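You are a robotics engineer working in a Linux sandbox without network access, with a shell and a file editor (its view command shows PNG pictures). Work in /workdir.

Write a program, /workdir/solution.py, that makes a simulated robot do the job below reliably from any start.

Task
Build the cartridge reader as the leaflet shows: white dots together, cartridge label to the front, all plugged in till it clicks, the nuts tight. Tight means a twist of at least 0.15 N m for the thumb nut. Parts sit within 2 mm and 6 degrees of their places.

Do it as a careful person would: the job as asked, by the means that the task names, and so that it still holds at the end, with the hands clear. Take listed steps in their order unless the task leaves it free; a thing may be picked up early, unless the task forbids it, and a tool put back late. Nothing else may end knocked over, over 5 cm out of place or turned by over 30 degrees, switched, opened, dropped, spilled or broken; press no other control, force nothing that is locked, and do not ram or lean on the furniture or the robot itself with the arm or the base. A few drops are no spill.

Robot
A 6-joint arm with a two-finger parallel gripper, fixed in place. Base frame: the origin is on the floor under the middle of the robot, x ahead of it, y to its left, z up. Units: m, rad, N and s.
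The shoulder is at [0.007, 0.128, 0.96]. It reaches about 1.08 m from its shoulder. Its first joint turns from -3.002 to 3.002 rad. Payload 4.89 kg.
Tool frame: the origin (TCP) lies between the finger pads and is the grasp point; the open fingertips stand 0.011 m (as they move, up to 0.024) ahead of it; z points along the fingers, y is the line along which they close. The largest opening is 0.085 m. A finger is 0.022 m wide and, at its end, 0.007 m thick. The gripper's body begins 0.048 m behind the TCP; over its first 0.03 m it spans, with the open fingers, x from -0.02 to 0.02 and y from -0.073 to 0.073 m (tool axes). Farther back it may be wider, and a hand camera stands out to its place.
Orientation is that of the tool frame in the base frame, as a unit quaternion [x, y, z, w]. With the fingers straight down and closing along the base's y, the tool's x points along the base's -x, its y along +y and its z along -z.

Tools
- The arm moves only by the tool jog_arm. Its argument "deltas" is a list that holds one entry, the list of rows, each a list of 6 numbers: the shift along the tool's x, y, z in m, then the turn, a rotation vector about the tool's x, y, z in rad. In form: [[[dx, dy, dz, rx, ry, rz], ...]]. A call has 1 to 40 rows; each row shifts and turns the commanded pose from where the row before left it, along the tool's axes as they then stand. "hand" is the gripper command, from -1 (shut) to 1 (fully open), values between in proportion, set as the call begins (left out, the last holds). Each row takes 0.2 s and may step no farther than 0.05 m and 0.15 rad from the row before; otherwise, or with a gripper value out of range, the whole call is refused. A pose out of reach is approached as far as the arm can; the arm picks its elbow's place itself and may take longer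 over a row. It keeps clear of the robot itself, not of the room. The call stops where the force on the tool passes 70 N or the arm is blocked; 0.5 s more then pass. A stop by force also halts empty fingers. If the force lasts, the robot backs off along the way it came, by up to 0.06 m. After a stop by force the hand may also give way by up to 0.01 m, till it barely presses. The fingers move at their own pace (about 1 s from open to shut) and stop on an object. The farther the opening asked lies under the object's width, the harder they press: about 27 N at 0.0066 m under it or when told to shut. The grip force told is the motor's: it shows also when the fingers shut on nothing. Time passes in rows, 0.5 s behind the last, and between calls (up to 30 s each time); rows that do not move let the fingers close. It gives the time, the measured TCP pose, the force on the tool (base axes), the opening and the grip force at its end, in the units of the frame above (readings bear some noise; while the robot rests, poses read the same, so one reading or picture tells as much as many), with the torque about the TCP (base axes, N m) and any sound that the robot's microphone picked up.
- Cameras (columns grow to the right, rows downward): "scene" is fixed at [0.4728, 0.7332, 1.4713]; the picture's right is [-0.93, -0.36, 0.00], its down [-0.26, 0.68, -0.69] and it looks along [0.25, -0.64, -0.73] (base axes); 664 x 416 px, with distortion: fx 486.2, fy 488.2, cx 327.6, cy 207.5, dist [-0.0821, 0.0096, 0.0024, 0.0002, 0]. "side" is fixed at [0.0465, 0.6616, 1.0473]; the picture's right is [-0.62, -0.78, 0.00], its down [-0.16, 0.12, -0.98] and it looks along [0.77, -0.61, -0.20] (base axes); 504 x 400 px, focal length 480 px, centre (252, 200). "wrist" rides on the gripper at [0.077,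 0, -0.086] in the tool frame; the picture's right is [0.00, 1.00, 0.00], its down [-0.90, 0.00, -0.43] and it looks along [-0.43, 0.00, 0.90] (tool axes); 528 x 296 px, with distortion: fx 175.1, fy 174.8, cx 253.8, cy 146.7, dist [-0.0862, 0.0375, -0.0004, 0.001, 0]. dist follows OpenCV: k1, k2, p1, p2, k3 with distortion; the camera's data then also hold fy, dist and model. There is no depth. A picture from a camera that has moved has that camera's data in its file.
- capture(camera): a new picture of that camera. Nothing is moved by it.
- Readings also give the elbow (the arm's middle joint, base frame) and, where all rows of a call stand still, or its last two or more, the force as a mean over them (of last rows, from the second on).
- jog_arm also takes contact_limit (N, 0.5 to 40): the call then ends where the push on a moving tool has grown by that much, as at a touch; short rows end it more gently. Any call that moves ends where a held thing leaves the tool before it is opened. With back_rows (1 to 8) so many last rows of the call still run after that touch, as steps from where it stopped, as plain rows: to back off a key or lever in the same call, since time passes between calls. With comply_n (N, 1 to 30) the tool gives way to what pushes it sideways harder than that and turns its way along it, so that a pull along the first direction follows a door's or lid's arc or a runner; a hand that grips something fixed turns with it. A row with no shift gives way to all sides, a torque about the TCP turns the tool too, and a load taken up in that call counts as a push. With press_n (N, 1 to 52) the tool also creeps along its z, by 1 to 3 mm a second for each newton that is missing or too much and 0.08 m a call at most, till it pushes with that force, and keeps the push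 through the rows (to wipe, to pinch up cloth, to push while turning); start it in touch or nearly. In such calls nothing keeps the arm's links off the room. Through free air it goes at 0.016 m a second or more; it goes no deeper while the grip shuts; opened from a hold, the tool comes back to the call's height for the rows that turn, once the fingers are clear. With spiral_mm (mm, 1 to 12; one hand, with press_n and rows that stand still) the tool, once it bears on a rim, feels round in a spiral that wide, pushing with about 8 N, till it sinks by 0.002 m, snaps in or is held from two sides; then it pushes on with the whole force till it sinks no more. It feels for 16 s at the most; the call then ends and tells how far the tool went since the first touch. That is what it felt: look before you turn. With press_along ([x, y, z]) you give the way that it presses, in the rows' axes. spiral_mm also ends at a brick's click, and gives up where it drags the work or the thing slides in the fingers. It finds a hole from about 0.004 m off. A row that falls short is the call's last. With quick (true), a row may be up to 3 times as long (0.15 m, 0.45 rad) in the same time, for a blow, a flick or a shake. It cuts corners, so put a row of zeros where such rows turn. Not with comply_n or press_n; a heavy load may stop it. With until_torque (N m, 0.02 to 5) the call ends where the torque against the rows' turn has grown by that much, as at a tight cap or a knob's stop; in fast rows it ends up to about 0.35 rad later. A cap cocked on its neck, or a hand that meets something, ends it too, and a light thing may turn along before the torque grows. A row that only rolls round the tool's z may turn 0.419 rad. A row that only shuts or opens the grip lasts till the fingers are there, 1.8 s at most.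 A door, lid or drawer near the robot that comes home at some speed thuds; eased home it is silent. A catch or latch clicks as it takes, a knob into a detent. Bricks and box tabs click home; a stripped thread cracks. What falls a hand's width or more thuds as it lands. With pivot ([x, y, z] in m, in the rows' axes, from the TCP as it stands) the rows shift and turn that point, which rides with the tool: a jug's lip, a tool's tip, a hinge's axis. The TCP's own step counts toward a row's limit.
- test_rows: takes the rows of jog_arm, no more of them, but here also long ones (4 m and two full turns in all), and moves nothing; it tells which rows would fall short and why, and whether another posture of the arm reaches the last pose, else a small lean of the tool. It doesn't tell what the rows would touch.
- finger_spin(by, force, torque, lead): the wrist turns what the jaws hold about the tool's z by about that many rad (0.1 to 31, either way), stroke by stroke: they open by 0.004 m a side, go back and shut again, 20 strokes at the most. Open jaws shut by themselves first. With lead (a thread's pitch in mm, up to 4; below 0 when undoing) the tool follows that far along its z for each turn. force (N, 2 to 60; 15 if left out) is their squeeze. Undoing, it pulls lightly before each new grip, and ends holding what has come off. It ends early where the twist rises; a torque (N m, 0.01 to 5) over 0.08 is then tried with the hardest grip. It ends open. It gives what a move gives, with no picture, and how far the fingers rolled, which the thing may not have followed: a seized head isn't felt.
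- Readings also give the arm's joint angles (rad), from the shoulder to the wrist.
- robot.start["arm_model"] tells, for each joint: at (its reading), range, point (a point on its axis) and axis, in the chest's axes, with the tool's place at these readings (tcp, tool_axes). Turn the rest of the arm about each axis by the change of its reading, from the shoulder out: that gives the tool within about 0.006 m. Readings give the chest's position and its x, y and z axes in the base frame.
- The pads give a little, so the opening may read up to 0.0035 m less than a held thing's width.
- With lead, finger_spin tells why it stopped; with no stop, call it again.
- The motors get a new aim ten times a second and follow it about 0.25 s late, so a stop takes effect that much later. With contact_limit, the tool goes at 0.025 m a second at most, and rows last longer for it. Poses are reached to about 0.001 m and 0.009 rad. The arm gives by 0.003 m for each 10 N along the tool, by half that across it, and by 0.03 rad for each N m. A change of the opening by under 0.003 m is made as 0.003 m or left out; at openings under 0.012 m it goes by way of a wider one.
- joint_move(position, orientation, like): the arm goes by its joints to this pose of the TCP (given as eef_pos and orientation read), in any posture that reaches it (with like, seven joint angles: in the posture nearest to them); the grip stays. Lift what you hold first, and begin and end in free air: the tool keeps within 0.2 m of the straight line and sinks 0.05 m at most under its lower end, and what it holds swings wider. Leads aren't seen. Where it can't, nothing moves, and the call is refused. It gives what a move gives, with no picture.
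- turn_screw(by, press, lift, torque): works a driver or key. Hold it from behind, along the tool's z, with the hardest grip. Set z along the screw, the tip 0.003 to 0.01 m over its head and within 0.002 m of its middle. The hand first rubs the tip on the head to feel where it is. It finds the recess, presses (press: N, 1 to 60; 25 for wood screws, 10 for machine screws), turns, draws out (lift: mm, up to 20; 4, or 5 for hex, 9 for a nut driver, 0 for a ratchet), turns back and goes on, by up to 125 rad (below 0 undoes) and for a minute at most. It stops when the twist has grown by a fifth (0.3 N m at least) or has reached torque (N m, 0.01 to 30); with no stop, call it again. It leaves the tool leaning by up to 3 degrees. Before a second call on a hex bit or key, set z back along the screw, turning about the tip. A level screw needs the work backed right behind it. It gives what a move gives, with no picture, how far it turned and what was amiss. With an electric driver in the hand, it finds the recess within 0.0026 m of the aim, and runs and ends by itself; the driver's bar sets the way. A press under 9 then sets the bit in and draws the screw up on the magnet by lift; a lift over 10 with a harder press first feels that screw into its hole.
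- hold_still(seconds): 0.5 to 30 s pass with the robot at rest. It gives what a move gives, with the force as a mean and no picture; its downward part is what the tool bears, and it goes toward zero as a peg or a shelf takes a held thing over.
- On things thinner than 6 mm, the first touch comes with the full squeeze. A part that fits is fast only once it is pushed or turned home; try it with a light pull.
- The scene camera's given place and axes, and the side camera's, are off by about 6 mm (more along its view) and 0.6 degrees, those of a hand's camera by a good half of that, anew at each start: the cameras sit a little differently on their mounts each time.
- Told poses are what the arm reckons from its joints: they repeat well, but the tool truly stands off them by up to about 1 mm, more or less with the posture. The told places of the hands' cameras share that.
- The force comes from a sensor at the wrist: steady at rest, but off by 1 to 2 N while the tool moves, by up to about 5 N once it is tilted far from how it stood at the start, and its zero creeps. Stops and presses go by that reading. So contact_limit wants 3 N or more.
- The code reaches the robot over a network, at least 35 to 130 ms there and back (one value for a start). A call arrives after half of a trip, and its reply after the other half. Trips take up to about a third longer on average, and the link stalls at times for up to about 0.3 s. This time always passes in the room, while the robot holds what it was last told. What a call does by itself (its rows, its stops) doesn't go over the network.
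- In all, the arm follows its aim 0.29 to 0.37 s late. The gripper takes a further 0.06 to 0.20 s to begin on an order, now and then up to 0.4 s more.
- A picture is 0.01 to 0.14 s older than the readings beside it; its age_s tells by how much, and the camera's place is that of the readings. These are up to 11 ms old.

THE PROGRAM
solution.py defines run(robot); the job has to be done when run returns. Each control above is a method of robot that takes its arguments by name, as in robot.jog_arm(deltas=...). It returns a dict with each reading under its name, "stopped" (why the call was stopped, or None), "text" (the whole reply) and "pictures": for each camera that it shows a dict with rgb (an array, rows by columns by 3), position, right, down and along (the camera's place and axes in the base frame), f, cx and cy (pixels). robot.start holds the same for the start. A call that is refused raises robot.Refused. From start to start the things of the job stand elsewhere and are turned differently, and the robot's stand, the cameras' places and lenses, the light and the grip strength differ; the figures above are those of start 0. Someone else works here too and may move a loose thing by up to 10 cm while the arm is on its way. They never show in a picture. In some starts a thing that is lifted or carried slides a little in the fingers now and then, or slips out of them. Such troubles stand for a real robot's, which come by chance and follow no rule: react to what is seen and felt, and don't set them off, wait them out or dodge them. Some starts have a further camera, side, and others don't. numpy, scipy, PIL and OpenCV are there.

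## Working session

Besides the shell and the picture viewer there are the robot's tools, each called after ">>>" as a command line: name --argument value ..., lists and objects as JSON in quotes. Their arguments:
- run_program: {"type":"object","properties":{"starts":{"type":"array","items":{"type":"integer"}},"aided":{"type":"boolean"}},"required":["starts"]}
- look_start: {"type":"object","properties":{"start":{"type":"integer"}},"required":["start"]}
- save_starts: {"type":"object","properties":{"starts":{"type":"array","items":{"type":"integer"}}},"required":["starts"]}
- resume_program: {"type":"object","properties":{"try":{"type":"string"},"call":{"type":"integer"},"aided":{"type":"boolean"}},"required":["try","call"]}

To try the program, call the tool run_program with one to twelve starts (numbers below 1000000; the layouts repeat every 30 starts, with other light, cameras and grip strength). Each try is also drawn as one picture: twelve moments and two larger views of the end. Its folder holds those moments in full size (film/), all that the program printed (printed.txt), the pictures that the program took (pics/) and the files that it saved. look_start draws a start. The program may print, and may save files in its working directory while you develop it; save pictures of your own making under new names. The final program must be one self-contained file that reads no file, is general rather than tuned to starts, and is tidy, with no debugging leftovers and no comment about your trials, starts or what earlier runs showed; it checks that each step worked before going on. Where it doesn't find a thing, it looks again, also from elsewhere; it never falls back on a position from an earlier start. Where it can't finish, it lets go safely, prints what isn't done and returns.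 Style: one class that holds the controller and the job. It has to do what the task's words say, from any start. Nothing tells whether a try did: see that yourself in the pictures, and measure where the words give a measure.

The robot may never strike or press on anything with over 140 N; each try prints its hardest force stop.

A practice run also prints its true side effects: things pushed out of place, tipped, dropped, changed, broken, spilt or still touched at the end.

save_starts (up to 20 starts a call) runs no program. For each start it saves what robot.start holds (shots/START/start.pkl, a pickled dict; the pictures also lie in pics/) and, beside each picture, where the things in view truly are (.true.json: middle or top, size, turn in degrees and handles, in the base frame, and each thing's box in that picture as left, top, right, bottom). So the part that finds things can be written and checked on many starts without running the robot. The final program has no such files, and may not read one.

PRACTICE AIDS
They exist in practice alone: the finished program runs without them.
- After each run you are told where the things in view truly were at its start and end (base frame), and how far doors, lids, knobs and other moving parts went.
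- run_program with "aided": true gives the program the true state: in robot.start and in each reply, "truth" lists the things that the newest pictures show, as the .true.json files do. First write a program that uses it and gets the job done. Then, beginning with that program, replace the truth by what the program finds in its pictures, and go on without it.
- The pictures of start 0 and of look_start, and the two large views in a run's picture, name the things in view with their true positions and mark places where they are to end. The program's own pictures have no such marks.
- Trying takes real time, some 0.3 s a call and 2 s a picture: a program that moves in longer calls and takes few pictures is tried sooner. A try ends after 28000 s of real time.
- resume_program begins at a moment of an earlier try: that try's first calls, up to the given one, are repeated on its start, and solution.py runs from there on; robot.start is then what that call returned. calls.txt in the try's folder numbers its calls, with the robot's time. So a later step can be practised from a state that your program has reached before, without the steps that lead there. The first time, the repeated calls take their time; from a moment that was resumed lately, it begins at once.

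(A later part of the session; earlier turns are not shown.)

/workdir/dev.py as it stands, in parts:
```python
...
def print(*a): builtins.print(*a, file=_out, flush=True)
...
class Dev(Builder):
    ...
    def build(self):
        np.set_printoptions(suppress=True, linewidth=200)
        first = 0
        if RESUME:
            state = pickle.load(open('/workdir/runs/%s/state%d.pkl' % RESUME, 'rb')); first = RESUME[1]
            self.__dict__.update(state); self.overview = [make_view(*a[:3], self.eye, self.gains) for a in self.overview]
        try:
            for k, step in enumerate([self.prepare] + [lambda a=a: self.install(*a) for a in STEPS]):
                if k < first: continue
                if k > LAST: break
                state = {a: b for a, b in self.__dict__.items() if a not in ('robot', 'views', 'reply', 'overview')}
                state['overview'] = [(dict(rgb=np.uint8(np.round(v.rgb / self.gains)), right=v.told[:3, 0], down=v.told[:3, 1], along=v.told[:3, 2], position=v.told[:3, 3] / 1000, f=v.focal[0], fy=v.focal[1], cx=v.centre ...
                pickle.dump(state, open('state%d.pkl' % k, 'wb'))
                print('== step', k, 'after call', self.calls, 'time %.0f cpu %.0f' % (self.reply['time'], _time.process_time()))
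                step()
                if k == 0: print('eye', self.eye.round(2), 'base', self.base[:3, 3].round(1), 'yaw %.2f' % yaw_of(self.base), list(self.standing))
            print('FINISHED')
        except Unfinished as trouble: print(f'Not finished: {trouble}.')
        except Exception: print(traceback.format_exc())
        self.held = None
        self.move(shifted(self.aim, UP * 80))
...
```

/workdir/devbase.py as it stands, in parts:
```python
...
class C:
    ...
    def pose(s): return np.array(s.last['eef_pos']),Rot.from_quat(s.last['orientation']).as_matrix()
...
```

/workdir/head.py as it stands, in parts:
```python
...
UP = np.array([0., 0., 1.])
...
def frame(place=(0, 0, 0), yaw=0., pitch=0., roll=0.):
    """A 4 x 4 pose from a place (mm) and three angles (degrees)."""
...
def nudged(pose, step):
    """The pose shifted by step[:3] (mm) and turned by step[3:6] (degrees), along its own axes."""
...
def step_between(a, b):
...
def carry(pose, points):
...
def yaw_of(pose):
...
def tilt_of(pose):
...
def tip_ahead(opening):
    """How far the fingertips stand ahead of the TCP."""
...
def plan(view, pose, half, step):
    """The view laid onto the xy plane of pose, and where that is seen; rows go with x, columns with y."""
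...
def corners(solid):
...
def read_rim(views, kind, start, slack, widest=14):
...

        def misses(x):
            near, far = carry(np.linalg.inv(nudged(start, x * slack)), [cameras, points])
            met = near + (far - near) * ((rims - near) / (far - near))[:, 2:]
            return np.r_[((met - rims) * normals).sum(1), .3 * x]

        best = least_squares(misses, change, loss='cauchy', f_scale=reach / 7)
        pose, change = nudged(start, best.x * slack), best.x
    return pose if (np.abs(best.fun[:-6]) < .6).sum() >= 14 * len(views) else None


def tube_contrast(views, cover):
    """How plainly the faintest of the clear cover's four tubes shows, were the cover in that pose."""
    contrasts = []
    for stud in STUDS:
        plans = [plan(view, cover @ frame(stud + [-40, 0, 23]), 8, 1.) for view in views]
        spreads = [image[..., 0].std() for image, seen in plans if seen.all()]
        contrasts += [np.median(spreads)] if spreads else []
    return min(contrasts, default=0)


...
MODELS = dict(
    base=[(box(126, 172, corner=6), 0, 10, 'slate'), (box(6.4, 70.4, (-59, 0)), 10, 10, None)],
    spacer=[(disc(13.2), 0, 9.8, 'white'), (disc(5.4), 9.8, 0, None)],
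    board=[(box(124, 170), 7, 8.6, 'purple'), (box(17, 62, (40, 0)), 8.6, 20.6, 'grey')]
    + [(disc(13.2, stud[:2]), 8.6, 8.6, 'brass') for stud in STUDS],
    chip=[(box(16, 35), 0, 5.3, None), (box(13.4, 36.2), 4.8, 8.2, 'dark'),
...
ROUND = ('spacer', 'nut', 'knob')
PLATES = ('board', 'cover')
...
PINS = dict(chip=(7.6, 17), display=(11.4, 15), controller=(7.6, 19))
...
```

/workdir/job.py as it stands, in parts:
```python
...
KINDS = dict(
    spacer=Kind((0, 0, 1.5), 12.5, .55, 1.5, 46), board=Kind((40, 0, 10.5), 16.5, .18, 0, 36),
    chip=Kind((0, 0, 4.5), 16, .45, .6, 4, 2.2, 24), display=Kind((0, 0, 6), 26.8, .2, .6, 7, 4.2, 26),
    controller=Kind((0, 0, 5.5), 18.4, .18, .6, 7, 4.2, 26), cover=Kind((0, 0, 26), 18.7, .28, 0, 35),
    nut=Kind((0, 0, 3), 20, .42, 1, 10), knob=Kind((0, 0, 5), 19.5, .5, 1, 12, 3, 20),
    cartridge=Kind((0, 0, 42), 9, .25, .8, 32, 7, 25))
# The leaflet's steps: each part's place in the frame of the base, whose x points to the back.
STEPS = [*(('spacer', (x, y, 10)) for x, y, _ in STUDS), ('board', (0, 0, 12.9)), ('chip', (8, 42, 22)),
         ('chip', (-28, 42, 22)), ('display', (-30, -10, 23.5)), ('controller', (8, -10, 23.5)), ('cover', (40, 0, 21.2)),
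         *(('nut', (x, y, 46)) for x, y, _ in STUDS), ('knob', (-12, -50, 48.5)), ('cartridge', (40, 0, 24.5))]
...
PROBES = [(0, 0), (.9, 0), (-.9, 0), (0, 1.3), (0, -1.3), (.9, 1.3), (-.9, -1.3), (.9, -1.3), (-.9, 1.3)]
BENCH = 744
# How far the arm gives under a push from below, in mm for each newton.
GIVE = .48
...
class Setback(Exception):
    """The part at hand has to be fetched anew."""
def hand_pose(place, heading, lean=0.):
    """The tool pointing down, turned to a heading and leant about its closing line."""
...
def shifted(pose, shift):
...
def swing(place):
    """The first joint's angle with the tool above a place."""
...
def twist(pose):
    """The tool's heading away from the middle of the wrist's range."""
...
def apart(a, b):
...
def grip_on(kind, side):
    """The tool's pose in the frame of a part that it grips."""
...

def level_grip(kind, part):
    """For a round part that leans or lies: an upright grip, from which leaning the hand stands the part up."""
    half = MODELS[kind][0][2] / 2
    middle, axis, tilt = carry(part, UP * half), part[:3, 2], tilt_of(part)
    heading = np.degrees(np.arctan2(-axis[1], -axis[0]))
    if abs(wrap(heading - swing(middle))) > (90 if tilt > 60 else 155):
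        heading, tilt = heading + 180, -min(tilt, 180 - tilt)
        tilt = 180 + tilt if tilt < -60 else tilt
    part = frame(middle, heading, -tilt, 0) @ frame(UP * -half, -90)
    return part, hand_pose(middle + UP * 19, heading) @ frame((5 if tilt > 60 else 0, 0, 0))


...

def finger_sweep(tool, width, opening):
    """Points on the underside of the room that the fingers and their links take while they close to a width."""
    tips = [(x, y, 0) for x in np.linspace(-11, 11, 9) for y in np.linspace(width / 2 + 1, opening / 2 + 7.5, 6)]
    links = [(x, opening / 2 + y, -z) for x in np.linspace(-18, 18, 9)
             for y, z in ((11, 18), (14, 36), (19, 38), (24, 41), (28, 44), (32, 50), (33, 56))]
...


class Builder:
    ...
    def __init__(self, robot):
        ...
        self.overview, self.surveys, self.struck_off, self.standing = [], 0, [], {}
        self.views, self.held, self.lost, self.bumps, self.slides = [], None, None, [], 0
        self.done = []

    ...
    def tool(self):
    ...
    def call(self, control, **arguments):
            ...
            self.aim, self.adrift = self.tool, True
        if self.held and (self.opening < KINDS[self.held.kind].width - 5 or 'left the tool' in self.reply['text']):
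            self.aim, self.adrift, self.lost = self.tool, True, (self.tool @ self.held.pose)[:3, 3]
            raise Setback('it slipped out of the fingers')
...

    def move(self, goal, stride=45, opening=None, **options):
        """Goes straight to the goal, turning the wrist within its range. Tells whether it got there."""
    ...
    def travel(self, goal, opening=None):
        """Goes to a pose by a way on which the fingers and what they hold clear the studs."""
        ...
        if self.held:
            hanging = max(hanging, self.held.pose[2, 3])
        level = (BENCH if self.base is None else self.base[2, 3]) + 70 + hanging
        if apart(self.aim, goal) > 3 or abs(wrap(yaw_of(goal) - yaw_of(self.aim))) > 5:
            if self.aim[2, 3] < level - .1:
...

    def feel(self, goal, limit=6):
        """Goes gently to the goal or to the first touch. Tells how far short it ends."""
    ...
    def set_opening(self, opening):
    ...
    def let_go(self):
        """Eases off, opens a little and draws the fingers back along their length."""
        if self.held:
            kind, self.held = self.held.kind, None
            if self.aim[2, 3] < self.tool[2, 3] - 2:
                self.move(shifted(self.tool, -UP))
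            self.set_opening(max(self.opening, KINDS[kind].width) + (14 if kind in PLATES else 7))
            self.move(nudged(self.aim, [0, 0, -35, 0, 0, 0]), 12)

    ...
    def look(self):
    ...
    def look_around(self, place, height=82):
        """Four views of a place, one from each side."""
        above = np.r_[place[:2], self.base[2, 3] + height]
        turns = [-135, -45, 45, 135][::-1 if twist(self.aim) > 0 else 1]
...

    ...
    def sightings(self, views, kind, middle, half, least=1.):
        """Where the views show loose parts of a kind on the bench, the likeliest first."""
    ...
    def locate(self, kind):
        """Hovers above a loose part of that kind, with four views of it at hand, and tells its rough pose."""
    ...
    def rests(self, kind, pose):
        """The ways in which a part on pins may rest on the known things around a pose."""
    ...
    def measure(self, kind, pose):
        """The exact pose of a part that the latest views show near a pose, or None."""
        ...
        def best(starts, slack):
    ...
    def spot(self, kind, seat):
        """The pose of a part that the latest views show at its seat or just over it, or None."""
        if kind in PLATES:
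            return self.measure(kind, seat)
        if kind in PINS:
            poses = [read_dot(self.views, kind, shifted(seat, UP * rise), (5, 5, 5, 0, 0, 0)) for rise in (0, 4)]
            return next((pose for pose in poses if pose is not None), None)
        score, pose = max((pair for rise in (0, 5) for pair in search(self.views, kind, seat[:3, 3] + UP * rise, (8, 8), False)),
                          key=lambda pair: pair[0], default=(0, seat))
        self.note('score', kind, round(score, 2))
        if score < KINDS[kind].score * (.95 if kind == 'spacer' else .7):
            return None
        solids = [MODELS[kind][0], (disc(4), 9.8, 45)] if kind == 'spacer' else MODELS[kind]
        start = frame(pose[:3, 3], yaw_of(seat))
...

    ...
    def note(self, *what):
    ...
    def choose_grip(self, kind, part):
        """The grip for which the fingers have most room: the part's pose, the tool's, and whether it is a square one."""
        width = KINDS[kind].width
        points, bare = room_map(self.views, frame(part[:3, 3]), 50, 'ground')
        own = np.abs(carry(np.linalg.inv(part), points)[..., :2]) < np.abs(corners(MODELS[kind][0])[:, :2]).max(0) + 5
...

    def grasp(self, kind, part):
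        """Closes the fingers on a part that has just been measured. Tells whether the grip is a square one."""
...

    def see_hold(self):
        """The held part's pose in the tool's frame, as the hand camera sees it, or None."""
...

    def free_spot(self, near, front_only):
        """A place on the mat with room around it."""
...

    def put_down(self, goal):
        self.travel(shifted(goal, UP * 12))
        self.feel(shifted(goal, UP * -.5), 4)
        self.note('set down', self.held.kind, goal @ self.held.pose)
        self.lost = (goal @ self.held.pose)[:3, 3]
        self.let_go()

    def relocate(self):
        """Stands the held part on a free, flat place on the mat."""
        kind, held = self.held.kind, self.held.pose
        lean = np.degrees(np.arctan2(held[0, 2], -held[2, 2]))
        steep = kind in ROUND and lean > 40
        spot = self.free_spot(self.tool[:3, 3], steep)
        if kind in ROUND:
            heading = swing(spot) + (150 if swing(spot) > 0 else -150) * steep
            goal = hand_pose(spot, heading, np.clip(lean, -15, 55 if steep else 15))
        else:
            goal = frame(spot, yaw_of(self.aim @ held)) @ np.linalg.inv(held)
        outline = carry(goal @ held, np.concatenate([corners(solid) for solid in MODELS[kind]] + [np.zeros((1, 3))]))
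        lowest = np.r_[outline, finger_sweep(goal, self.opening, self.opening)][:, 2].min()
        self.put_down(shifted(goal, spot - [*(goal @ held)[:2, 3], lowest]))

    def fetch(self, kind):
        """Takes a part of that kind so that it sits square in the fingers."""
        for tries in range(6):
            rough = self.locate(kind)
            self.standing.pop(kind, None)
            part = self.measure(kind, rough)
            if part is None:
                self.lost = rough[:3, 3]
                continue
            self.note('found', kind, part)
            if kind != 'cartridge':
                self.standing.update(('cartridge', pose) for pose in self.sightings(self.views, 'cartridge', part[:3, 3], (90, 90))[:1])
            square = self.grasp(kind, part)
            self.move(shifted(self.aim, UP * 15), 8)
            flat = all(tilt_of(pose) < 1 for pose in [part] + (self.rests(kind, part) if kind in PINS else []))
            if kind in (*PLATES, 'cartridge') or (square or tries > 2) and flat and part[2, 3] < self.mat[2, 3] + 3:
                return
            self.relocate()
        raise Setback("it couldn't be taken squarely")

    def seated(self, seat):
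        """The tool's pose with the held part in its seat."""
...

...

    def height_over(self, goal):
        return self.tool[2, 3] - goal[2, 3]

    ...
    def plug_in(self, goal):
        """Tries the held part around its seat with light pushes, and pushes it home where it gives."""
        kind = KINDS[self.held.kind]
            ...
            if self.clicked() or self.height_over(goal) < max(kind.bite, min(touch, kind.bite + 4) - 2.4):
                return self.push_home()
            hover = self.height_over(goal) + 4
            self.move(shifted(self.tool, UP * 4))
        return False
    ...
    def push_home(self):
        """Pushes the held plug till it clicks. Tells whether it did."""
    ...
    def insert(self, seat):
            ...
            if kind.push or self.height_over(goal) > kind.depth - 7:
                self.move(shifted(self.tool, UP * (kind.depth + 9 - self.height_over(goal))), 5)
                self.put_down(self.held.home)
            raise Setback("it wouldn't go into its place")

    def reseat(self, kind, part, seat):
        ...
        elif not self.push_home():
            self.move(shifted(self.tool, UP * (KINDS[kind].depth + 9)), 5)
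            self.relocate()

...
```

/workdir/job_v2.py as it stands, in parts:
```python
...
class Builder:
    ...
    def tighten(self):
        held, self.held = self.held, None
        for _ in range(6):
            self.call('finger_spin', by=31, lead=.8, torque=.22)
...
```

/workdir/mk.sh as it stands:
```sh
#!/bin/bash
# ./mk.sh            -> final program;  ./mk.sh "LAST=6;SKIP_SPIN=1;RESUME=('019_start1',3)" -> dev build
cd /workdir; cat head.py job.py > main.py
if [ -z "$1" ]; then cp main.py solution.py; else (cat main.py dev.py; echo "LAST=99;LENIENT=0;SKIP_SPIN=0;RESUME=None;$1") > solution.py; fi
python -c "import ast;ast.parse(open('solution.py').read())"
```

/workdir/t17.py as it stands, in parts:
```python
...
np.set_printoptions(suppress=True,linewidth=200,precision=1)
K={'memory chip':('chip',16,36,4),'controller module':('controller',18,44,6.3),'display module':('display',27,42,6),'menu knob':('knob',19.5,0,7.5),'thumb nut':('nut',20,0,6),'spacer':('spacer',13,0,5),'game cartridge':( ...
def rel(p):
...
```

```bash
cd /workdir && export OPENBLAS_NUM_THREADS=1 && cp job.py job_v4.py && cp head.py head_v4.py && python - <<'E'
def rep(a,b,n=1):
    global s
    assert s.count(a)==n,(a,s.count(a))
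    s=s.replace(a,b)
def cut(a,b,new=''):
    global s
    i=s.index(a); j=s.index(b,i); s=s[:i]+new+s[j:]
s=open('head.py').read()
rep("    return pose if (np.abs(best.fun[:-6]) < .6).sum() >= 14 * len(views) else None",
    "    agreeing = np.abs(normals[np.abs(best.fun[:-6]) < .6, :2]).sum(0)\n    return pose if agreeing.min() >= 6 * len(views) else None")
rep('''def tube_contrast(''','''def came_along(before, after, pose):
    """Whether the plate in that pose has moved with the hand from one view to the next, rather than stayed."""
    first, seen = plan(before, pose, (55, 80), 1.)
    stayed, moved = (plan(after, where, (55, 80), 1.) for where in (pose, after.tool @ np.linalg.inv(before.tool) @ pose))
    seen &= stayed[1]
    return np.abs(moved[0] - first)[seen].sum() < np.abs(stayed[0] - first)[seen].sum()


def tube_contrast(''')
open('head.py','w').write(s)

s=open('job.py').read()
cut("def level_grip","def finger_sweep",'''def waist(kind):
    """The middle of a part's body, in its own frame."""
    return UP * np.mean(MODELS[kind][0][1:3])


def tipped(kind, middle, heading, tilt):
    """The pose of a part that is tipped toward the camera's side of a hand with that heading."""
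    return frame(middle, heading, -tilt) @ frame(-waist(kind), -90 * (kind in ROUND))


def body(kind, pose):
    """The corners of a part in a pose, and its foot."""
    return carry(pose, np.concatenate([corners(solid) for solid in MODELS[kind]] + [np.zeros((1, 3))]))


def width_of(kind, part):
    """How far apart the fingers hold a part; a cartridge that lies is taken by its edges."""
    return 51.5 if kind == 'cartridge' and tilt_of(part) > 45 else KINDS[kind].width


def grips(kind, part, yaw):
    """The ways to grip a part: its pose, turned from yaw in steps if it is round, and the tool's."""
    tilt, turns = tilt_of(part), yaw + np.arange(0, 360, 15)
    if kind not in ROUND and (kind in PLATES or tilt < 45):
        return [(part, part @ grip_on(kind, side)) for side in (90, -90)]
    if tilt < 1:
        options = [(frame(part[:3, 3], turn), frame(part[:3, 3], turn) @ grip_on(kind, 90)) for turn in turns]
        return [option for option in options if abs(twist(option[1])) < 98]
    middle = carry(part, waist(kind))
    headings = turns if tilt > 179 else [np.degrees(np.arctan2(-part[1, 2], -part[0, 2]))]
    above = middle + UP * (tip_ahead(width_of(kind, part)) - 4)
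    return [(tipped(kind, middle, heading, tilt), hand_pose(above, heading + turn)) for heading in headings for turn in (0, 180)]


''')
rep("        self.views, self.held, self.lost, self.bumps, self.slides = [], None, None, [], 0\n",
    "        self.views, self.held, self.home, self.lost = [], None, None, None\n        self.bumps, self.slides, self.headroom = [], 0, 0\n")
rep('''(self.opening < KINDS[self.held.kind].width - 5 or 'left the tool' in self.reply['text']):
''','''(self.opening < self.held.width - 5 or 'left the tool' in self.reply['text']):
            self.headroom = 80 * (self.held.kind in BULKY)
''')
rep("BENCH = 744\n","BULKY = (*PLATES, 'cartridge')\nBENCH = 744\n")
rep('''            hanging = max(hanging, self.held.pose[2, 3])
        level = (BENCH if self.base is None else self.base[2, 3]) + 70 + hanging
''','''            hanging = max(hanging, *(pose[2, 3] - body(self.held.kind, pose @ self.held.pose)[:, 2].min() for pose in (self.aim, goal)))
        level = (BENCH if self.base is None else self.base[2, 3]) + 70 + hanging + self.headroom
''')
rep('''            kind, self.held = self.held.kind, None
''','''            held, self.held = self.held, None
''')
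rep("self.set_opening(max(self.opening, KINDS[kind].width) + (14 if kind in PLATES else 7))","self.set_opening(max(self.opening, held.width) + (14 if held.kind in PLATES else 7))")
rep("above = np.r_[place[:2], self.base[2, 3] + height]","above = np.r_[place[:2], self.base[2, 3] + height + self.headroom]")
rep('''        width = KINDS[kind].width
        points, bare = room_map''','''        width = width_of(kind, part)
        points, bare = room_map''')
cut("    def grasp(","    def see_hold",'''    def close_on(self, kind, part, goal):
        """Brings the open fingers to the goal and shuts them on the part."""
        width = width_of(kind, part)
        self.travel(nudged(goal, [0, 0, -max(self.base[2, 3] + 94 - goal[2, 3], 30), 0, 0, 0]), width + 10)
        self.lost = part[:3, 3]
        if self.feel(goal) > 3:
            self.bumps.append(goal)
            self.move(nudged(self.aim, [0, 0, -20, 0, 0, 0]))
            raise Setback('the fingers met something')
        planned = np.linalg.inv(goal) @ part
        reached = step_between(planned, np.linalg.inv(self.tool) @ part)
        self.set_opening(0)
        self.note('gripped', kind, part, round(self.opening, 1), step_between(part @ grip_on(kind, 90), goal).round(0))
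        self.held = SimpleNamespace(kind=kind, width=width, pose=nudged(planned, [0, *reached[1:3], 0, 0, 0]), seen=None)
        if abs(self.opening - width) > 3:
            self.bumps.append(goal)
            raise Setback('the grip missed it')
        self.home = self.home if self.headroom and kind in PLATES else part
        self.lost, self.headroom = None, 0

    def grasp(self, kind, part):
        """Takes hold of a part that has just been measured. Tells whether the grip is a square one."""
        part, goal, square = self.choose_grip(kind, part)
        self.close_on(kind, part, goal)
        if kind in PLATES or tilt_of(part) > 45:
            return square
        self.held.seen = self.see_hold()
        off = np.full(6, np.inf) if self.held.seen is None else step_between(self.held.pose, self.held.seen)
        self.note('first', kind, off[:2].round(1), square)
        return square and abs(off[0]) < .9 and abs(off[1]) < 2 and abs(self.opening - self.held.width) < 1.5

    def lift(self, height):
        """Raises the held part. A plug that takes the board along is pushed down again."""
        start, board = self.tool, self.base @ frame(UP * 21.5)
        plugged = KINDS[self.held.kind].push and any(
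            apart(start @ self.held.pose, self.base @ frame(place)) < 8 for kind, place in STEPS if kind == self.held.kind)
        before = self.look() if plugged else None
        self.move(shifted(start, UP * height), 8)
        if plugged and came_along(before, self.look(), board):
            self.feel(start)
            self.push_home()
            raise Setback('it is jammed in its socket')

''')
cut("    def put_down","    def seated",'''    def put_down(self, goal):
        self.travel(shifted(goal, UP * 12))
        self.feel(shifted(goal, UP * -.5), 4)
        self.note('set down', self.held.kind, goal @ self.held.pose)
        self.lost = carry(goal @ self.held.pose, waist(self.held.kind))
        self.let_go()

    def put_back(self):
        self.put_down(self.home @ np.linalg.inv(self.held.pose))

    def put_at(self, spot, tool):
        """Puts the held part down on a spot, with the hand turned like tool."""
        kind, part = self.held.kind, tool @ self.held.pose
        lowest = np.r_[body(kind, part), finger_sweep(tool, self.opening, self.opening)][:, 2].min()
        self.put_down(shifted(tool, spot - [*carry(part, waist(kind))[:2], lowest]))

    def relocate(self):
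        """Stands the held part on a free, flat place on the mat."""
        held, spot = self.held.pose, self.free_spot(self.tool[:3, 3], False)
        if self.held.kind in ROUND:
            lean = np.degrees(np.arctan2(held[0, 2], -held[2, 2]))
            self.put_at(spot, hand_pose(spot, swing(spot), np.clip(lean, -15, 15)))
        else:
            self.put_at(spot, frame(spot, yaw_of(self.aim @ held)) @ np.linalg.inv(held))

    def stand_up(self):
        """Turns the held part from its side or head upright, a quarter at a time, where the hand has room to lean."""
        kind, tilt = self.held.kind, 90 * round(tilt_of(self.home) / 90)
        near = carry(self.mat, [-125, 200, 0])
        self.travel(hand_pose(near + [70, 0, 140], swing(near)))
        self.views = [self.look()]
        spot = self.free_spot(near, True)
        heading = swing(spot) + (150 if swing(spot) > 0 else -150)
        self.put_at(spot, tipped(kind, spot, heading, tilt) @ np.linalg.inv(self.held.pose))
        for tilt in range(tilt, 0, -90):
            part = tipped(kind, spot, heading, tilt)
            part = shifted(part, UP * (spot[2] - body(kind, part)[:, 2].min()))
            width, turn = width_of(kind, part), 90 if kind not in ROUND else 80 if tilt > 90 else 70
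            aside = 4 * (kind in ROUND and tilt == 90)
            goal = hand_pose(carry(part, waist(kind)), heading, 60 - turn) @ frame((aside, 0, 3 - tip_ahead(width)))
            self.close_on(kind, part, shifted(goal, UP * max(spot[2] + 1 - finger_sweep(goal, width, width)[:, 2].min(), 0)))
            self.lift(30)
            self.put_at(spot, hand_pose(spot, heading, 60))

    def fetch(self, kind):
        """Takes a part of that kind so that it sits square in the fingers."""
        for tries in range(6):
            rough = self.locate(kind)
            self.standing.pop(kind, None)
            part = self.measure(kind, rough)
            if part is None:
                self.lost = rough[:3, 3]
                continue
            self.note('found', kind, part)
            if kind != 'cartridge':
                self.standing.update(('cartridge', pose) for pose in self.sightings(self.views, 'cartridge', part[:3, 3], (90, 90))[:1])
            square = self.grasp(kind, part)
            self.lift(15)
            flat = all(tilt_of(pose) < 1 for pose in [part] + (self.rests(kind, part) if kind in PINS else []))
            if kind not in PLATES and tilt_of(part) > 45:
                self.stand_up()
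            elif kind in BULKY or (square or tries > 2) and flat and part[2, 3] < self.mat[2, 3] + 3:
                return
            else:
                self.relocate()
        raise Setback("it couldn't be taken squarely")

''')
cut("        if kind in PLATES:\n            self.held.pose = self.held.pose if","    def height_over",'''        if kind in PLATES:
            self.held.pose, slid = self.held.pose if seen is None else seen, seen is None
        else:
            before = [pose for pose in (self.held.pose, self.held.seen) if pose is not None]
            slid = seen is not None and all(np.abs(step_between(pose, seen)).max() > KINDS[kind].play for pose in before)
        if slid and self.slides < 3:
            self.slides += 1
            self.put_back()
            raise Setback('it sits askew in the fingers')

''')
rep('''        """Tries the held part around its seat with light pushes, and pushes it home where it gives."""''',
    '''        """Tries the held part around its seat with light pushes and pushes it home. Tells whether it went in."""''')
rep("                return self.push_home()\n","                self.push_home()\n                return True\n")
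rep('''                self.move(shifted(self.tool, UP * (kind.depth + 9 - self.height_over(goal))), 5)
                self.put_down(self.held.home)
''','''                self.lift(max(kind.depth + 9 - self.height_over(goal), 10))
                self.put_back()
''')
rep("            self.move(shifted(self.tool, UP * (KINDS[kind].depth + 9)), 5)\n","            self.lift(KINDS[kind].depth + 9)\n")
open('job.py','w').write(s)
E
cat >> dev.py <<'E'


def tumble(b, kind, quarters, looks=True):
    """Fault injection: lays an upright part over by quarter turns in the workshop, and photographs each state."""
    b.lost, b.bumps = None, []
    b.fetch(kind)
    near = carry(b.mat, [-125, 200, 0])
    b.travel(hand_pose(near + [70, 0, 140], swing(near))); b.views = [b.look()]
    spot = b.free_spot(near, True); heading = swing(spot) + (150 if swing(spot) > 0 else -150)
    print('spot', carry(np.linalg.inv(b.mat), spot).round(), heading)
    b.put_at(spot, tipped(kind, spot, heading, 0) @ np.linalg.inv(b.held.pose) if kind not in ROUND else hand_pose(spot, heading))
    for q in range(quarters):
        part = tipped(kind, spot, heading, -90 * q)
        part = shifted(part, UP * (spot[2] - body(kind, part)[:, 2].min()))
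        if kind == 'cartridge':
            b.move(shifted(b.aim, UP * 30)); b.travel(hand_pose(spot + UP * 110, heading), 0)
            b.move(hand_pose(spot + UP * 75 + frame(yaw=heading)[:3, 0] * -25, heading))
            b.move(hand_pose(spot + UP * 75 + frame(yaw=heading)[:3, 0] * 5, heading), 5)
        else:
            width = KINDS[kind].width
            goal = hand_pose(carry(part, waist(kind)), heading, -25) @ frame((0, 0, 3 - tip_ahead(width)))
            b.close_on(kind, part, shifted(goal, UP * max(spot[2] + 1 - finger_sweep(goal, width, width)[:, 2].min(), 0)))
            b.lift(30); b.put_at(spot, hand_pose(spot, heading, 62))
        b.look_around(spot)
        print('STATE p%d' % (b.shots - 1), kind, [(t['centre'], t['yaw'], t['tilt']) for t in b.truth or [] if kind in t['name'] and np.hypot(*(np.array(t['centre'][:2]) * 1000 - spot[:2])) < 70])
    part = tipped(kind, spot, heading, -90 * quarters)
    if kind == 'cartridge':
        t = [t for t in b.truth if t['name'] == 'game cartridge'][0]
        part = tipped(kind, np.array(t['centre']) * 1000 + frame(yaw=heading)[:3, 0] * 2.7, heading, -90)
    return shifted(part, UP * (spot[2] - body(kind, part)[:, 2].min()))


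def mechanics(b):
    for kind, quarters in (('nut', 2), ('knob', 2), ('cartridge', 1)):
        try:
            part = tumble(b, kind, quarters)
            b.grasp(kind, part); b.lift(15); b.stand_up()
            spot = b.lost
            b.look_around(spot)
            print('AFTER p%d' % (b.shots - 1), kind, [(t['centre'], t['yaw'], t['tilt']) for t in b.truth or [] if kind in t['name'] and np.hypot(*(np.array(t['centre'][:2]) * 1000 - spot[:2])) < 70])
        except Setback as s:
            print('SETBACK', s); b.let_go()
E
python - <<'E'
s=open('/workdir/dev.py').read()
s=s.replace("                if k > LAST: break\n","                if k > LAST:\n                    if EXTRA: globals()[EXTRA](self)\n                    break\n")
open('/workdir/dev.py','w').write(s)
s=open('/workdir/mk.sh').read()
s=s.replace("RESUME=None;","RESUME=None;EXTRA=None;")
open('/workdir/mk.sh','w').write(s)
s=open('/workdir/dev.py').read()
s=s.replace("self.__dict__.update(state);","self.__dict__.update(state); self.calls = state['calls'];")
open('/workdir/dev.py','w').write(s)
E
grep "step 11" runs/028_start2{1,2,4}/out.txt runs/028_start19/out.txt runs/028_start17/out.txt; ./mk.sh "LAST=10;RESUME=('028_start19',11);EXTRA='mechanics'"
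```

```text
runs/028_start21/out.txt:== step 11 after call 401 time 563 cpu 22
runs/028_start22/out.txt:== step 11 after call 437 time 567 cpu 22
runs/028_start24/out.txt:== step 11 after call 412 time 560 cpu 22
runs/028_start19/out.txt:== step 11 after call 468 time 648 cpu 25
runs/028_start17/out.txt:== step 11 after call 430 time 611 cpu 22
```

```bash
cd /workdir; ls
```

```text
P0.npy
a.txt
b.txt
ba0.py
cam.py
cases.py
d0.npy
dev.py
devbase.py
dims.json
dims_base.json
dims_cartridge.json
dims_chip.json
dims_controller.json
dims_cover.json
dims_display.json
dims_knob.json
dims_nut.json
dims_spacer.json
ds.py
e.py
eyes.pkl
geo.py
head.py
head_v1.py
head_v2.py
head_v3.py
head_v4.py
job.py
job_v1.py
job_v2.py
job_v3.py
job_v4.py
lay.py
lg.py
lib.py
lib2.py
main.py
mk.sh
models.py
mon.py
out.txt
ov.py
pics
plug.py
pv.py
runs
sh.sh
sheet.py
shots
sol_024.py
solution.py
start0
sum.sh
t1.py
t10.py
t11.py
t12.py
t13.py
t14.py
t15.py
t16.py
t17.py
t18.py
t19.py
t2.py
t20.py
t21.py
t22.py
t23.py
t24.py
t25.py
t26.py
t27.py
t28.py
t29.py
t3.py
t30.py
t4.py
t5.py
t6.py
t7.py
t8.py
t9.py
tr.py
v
```

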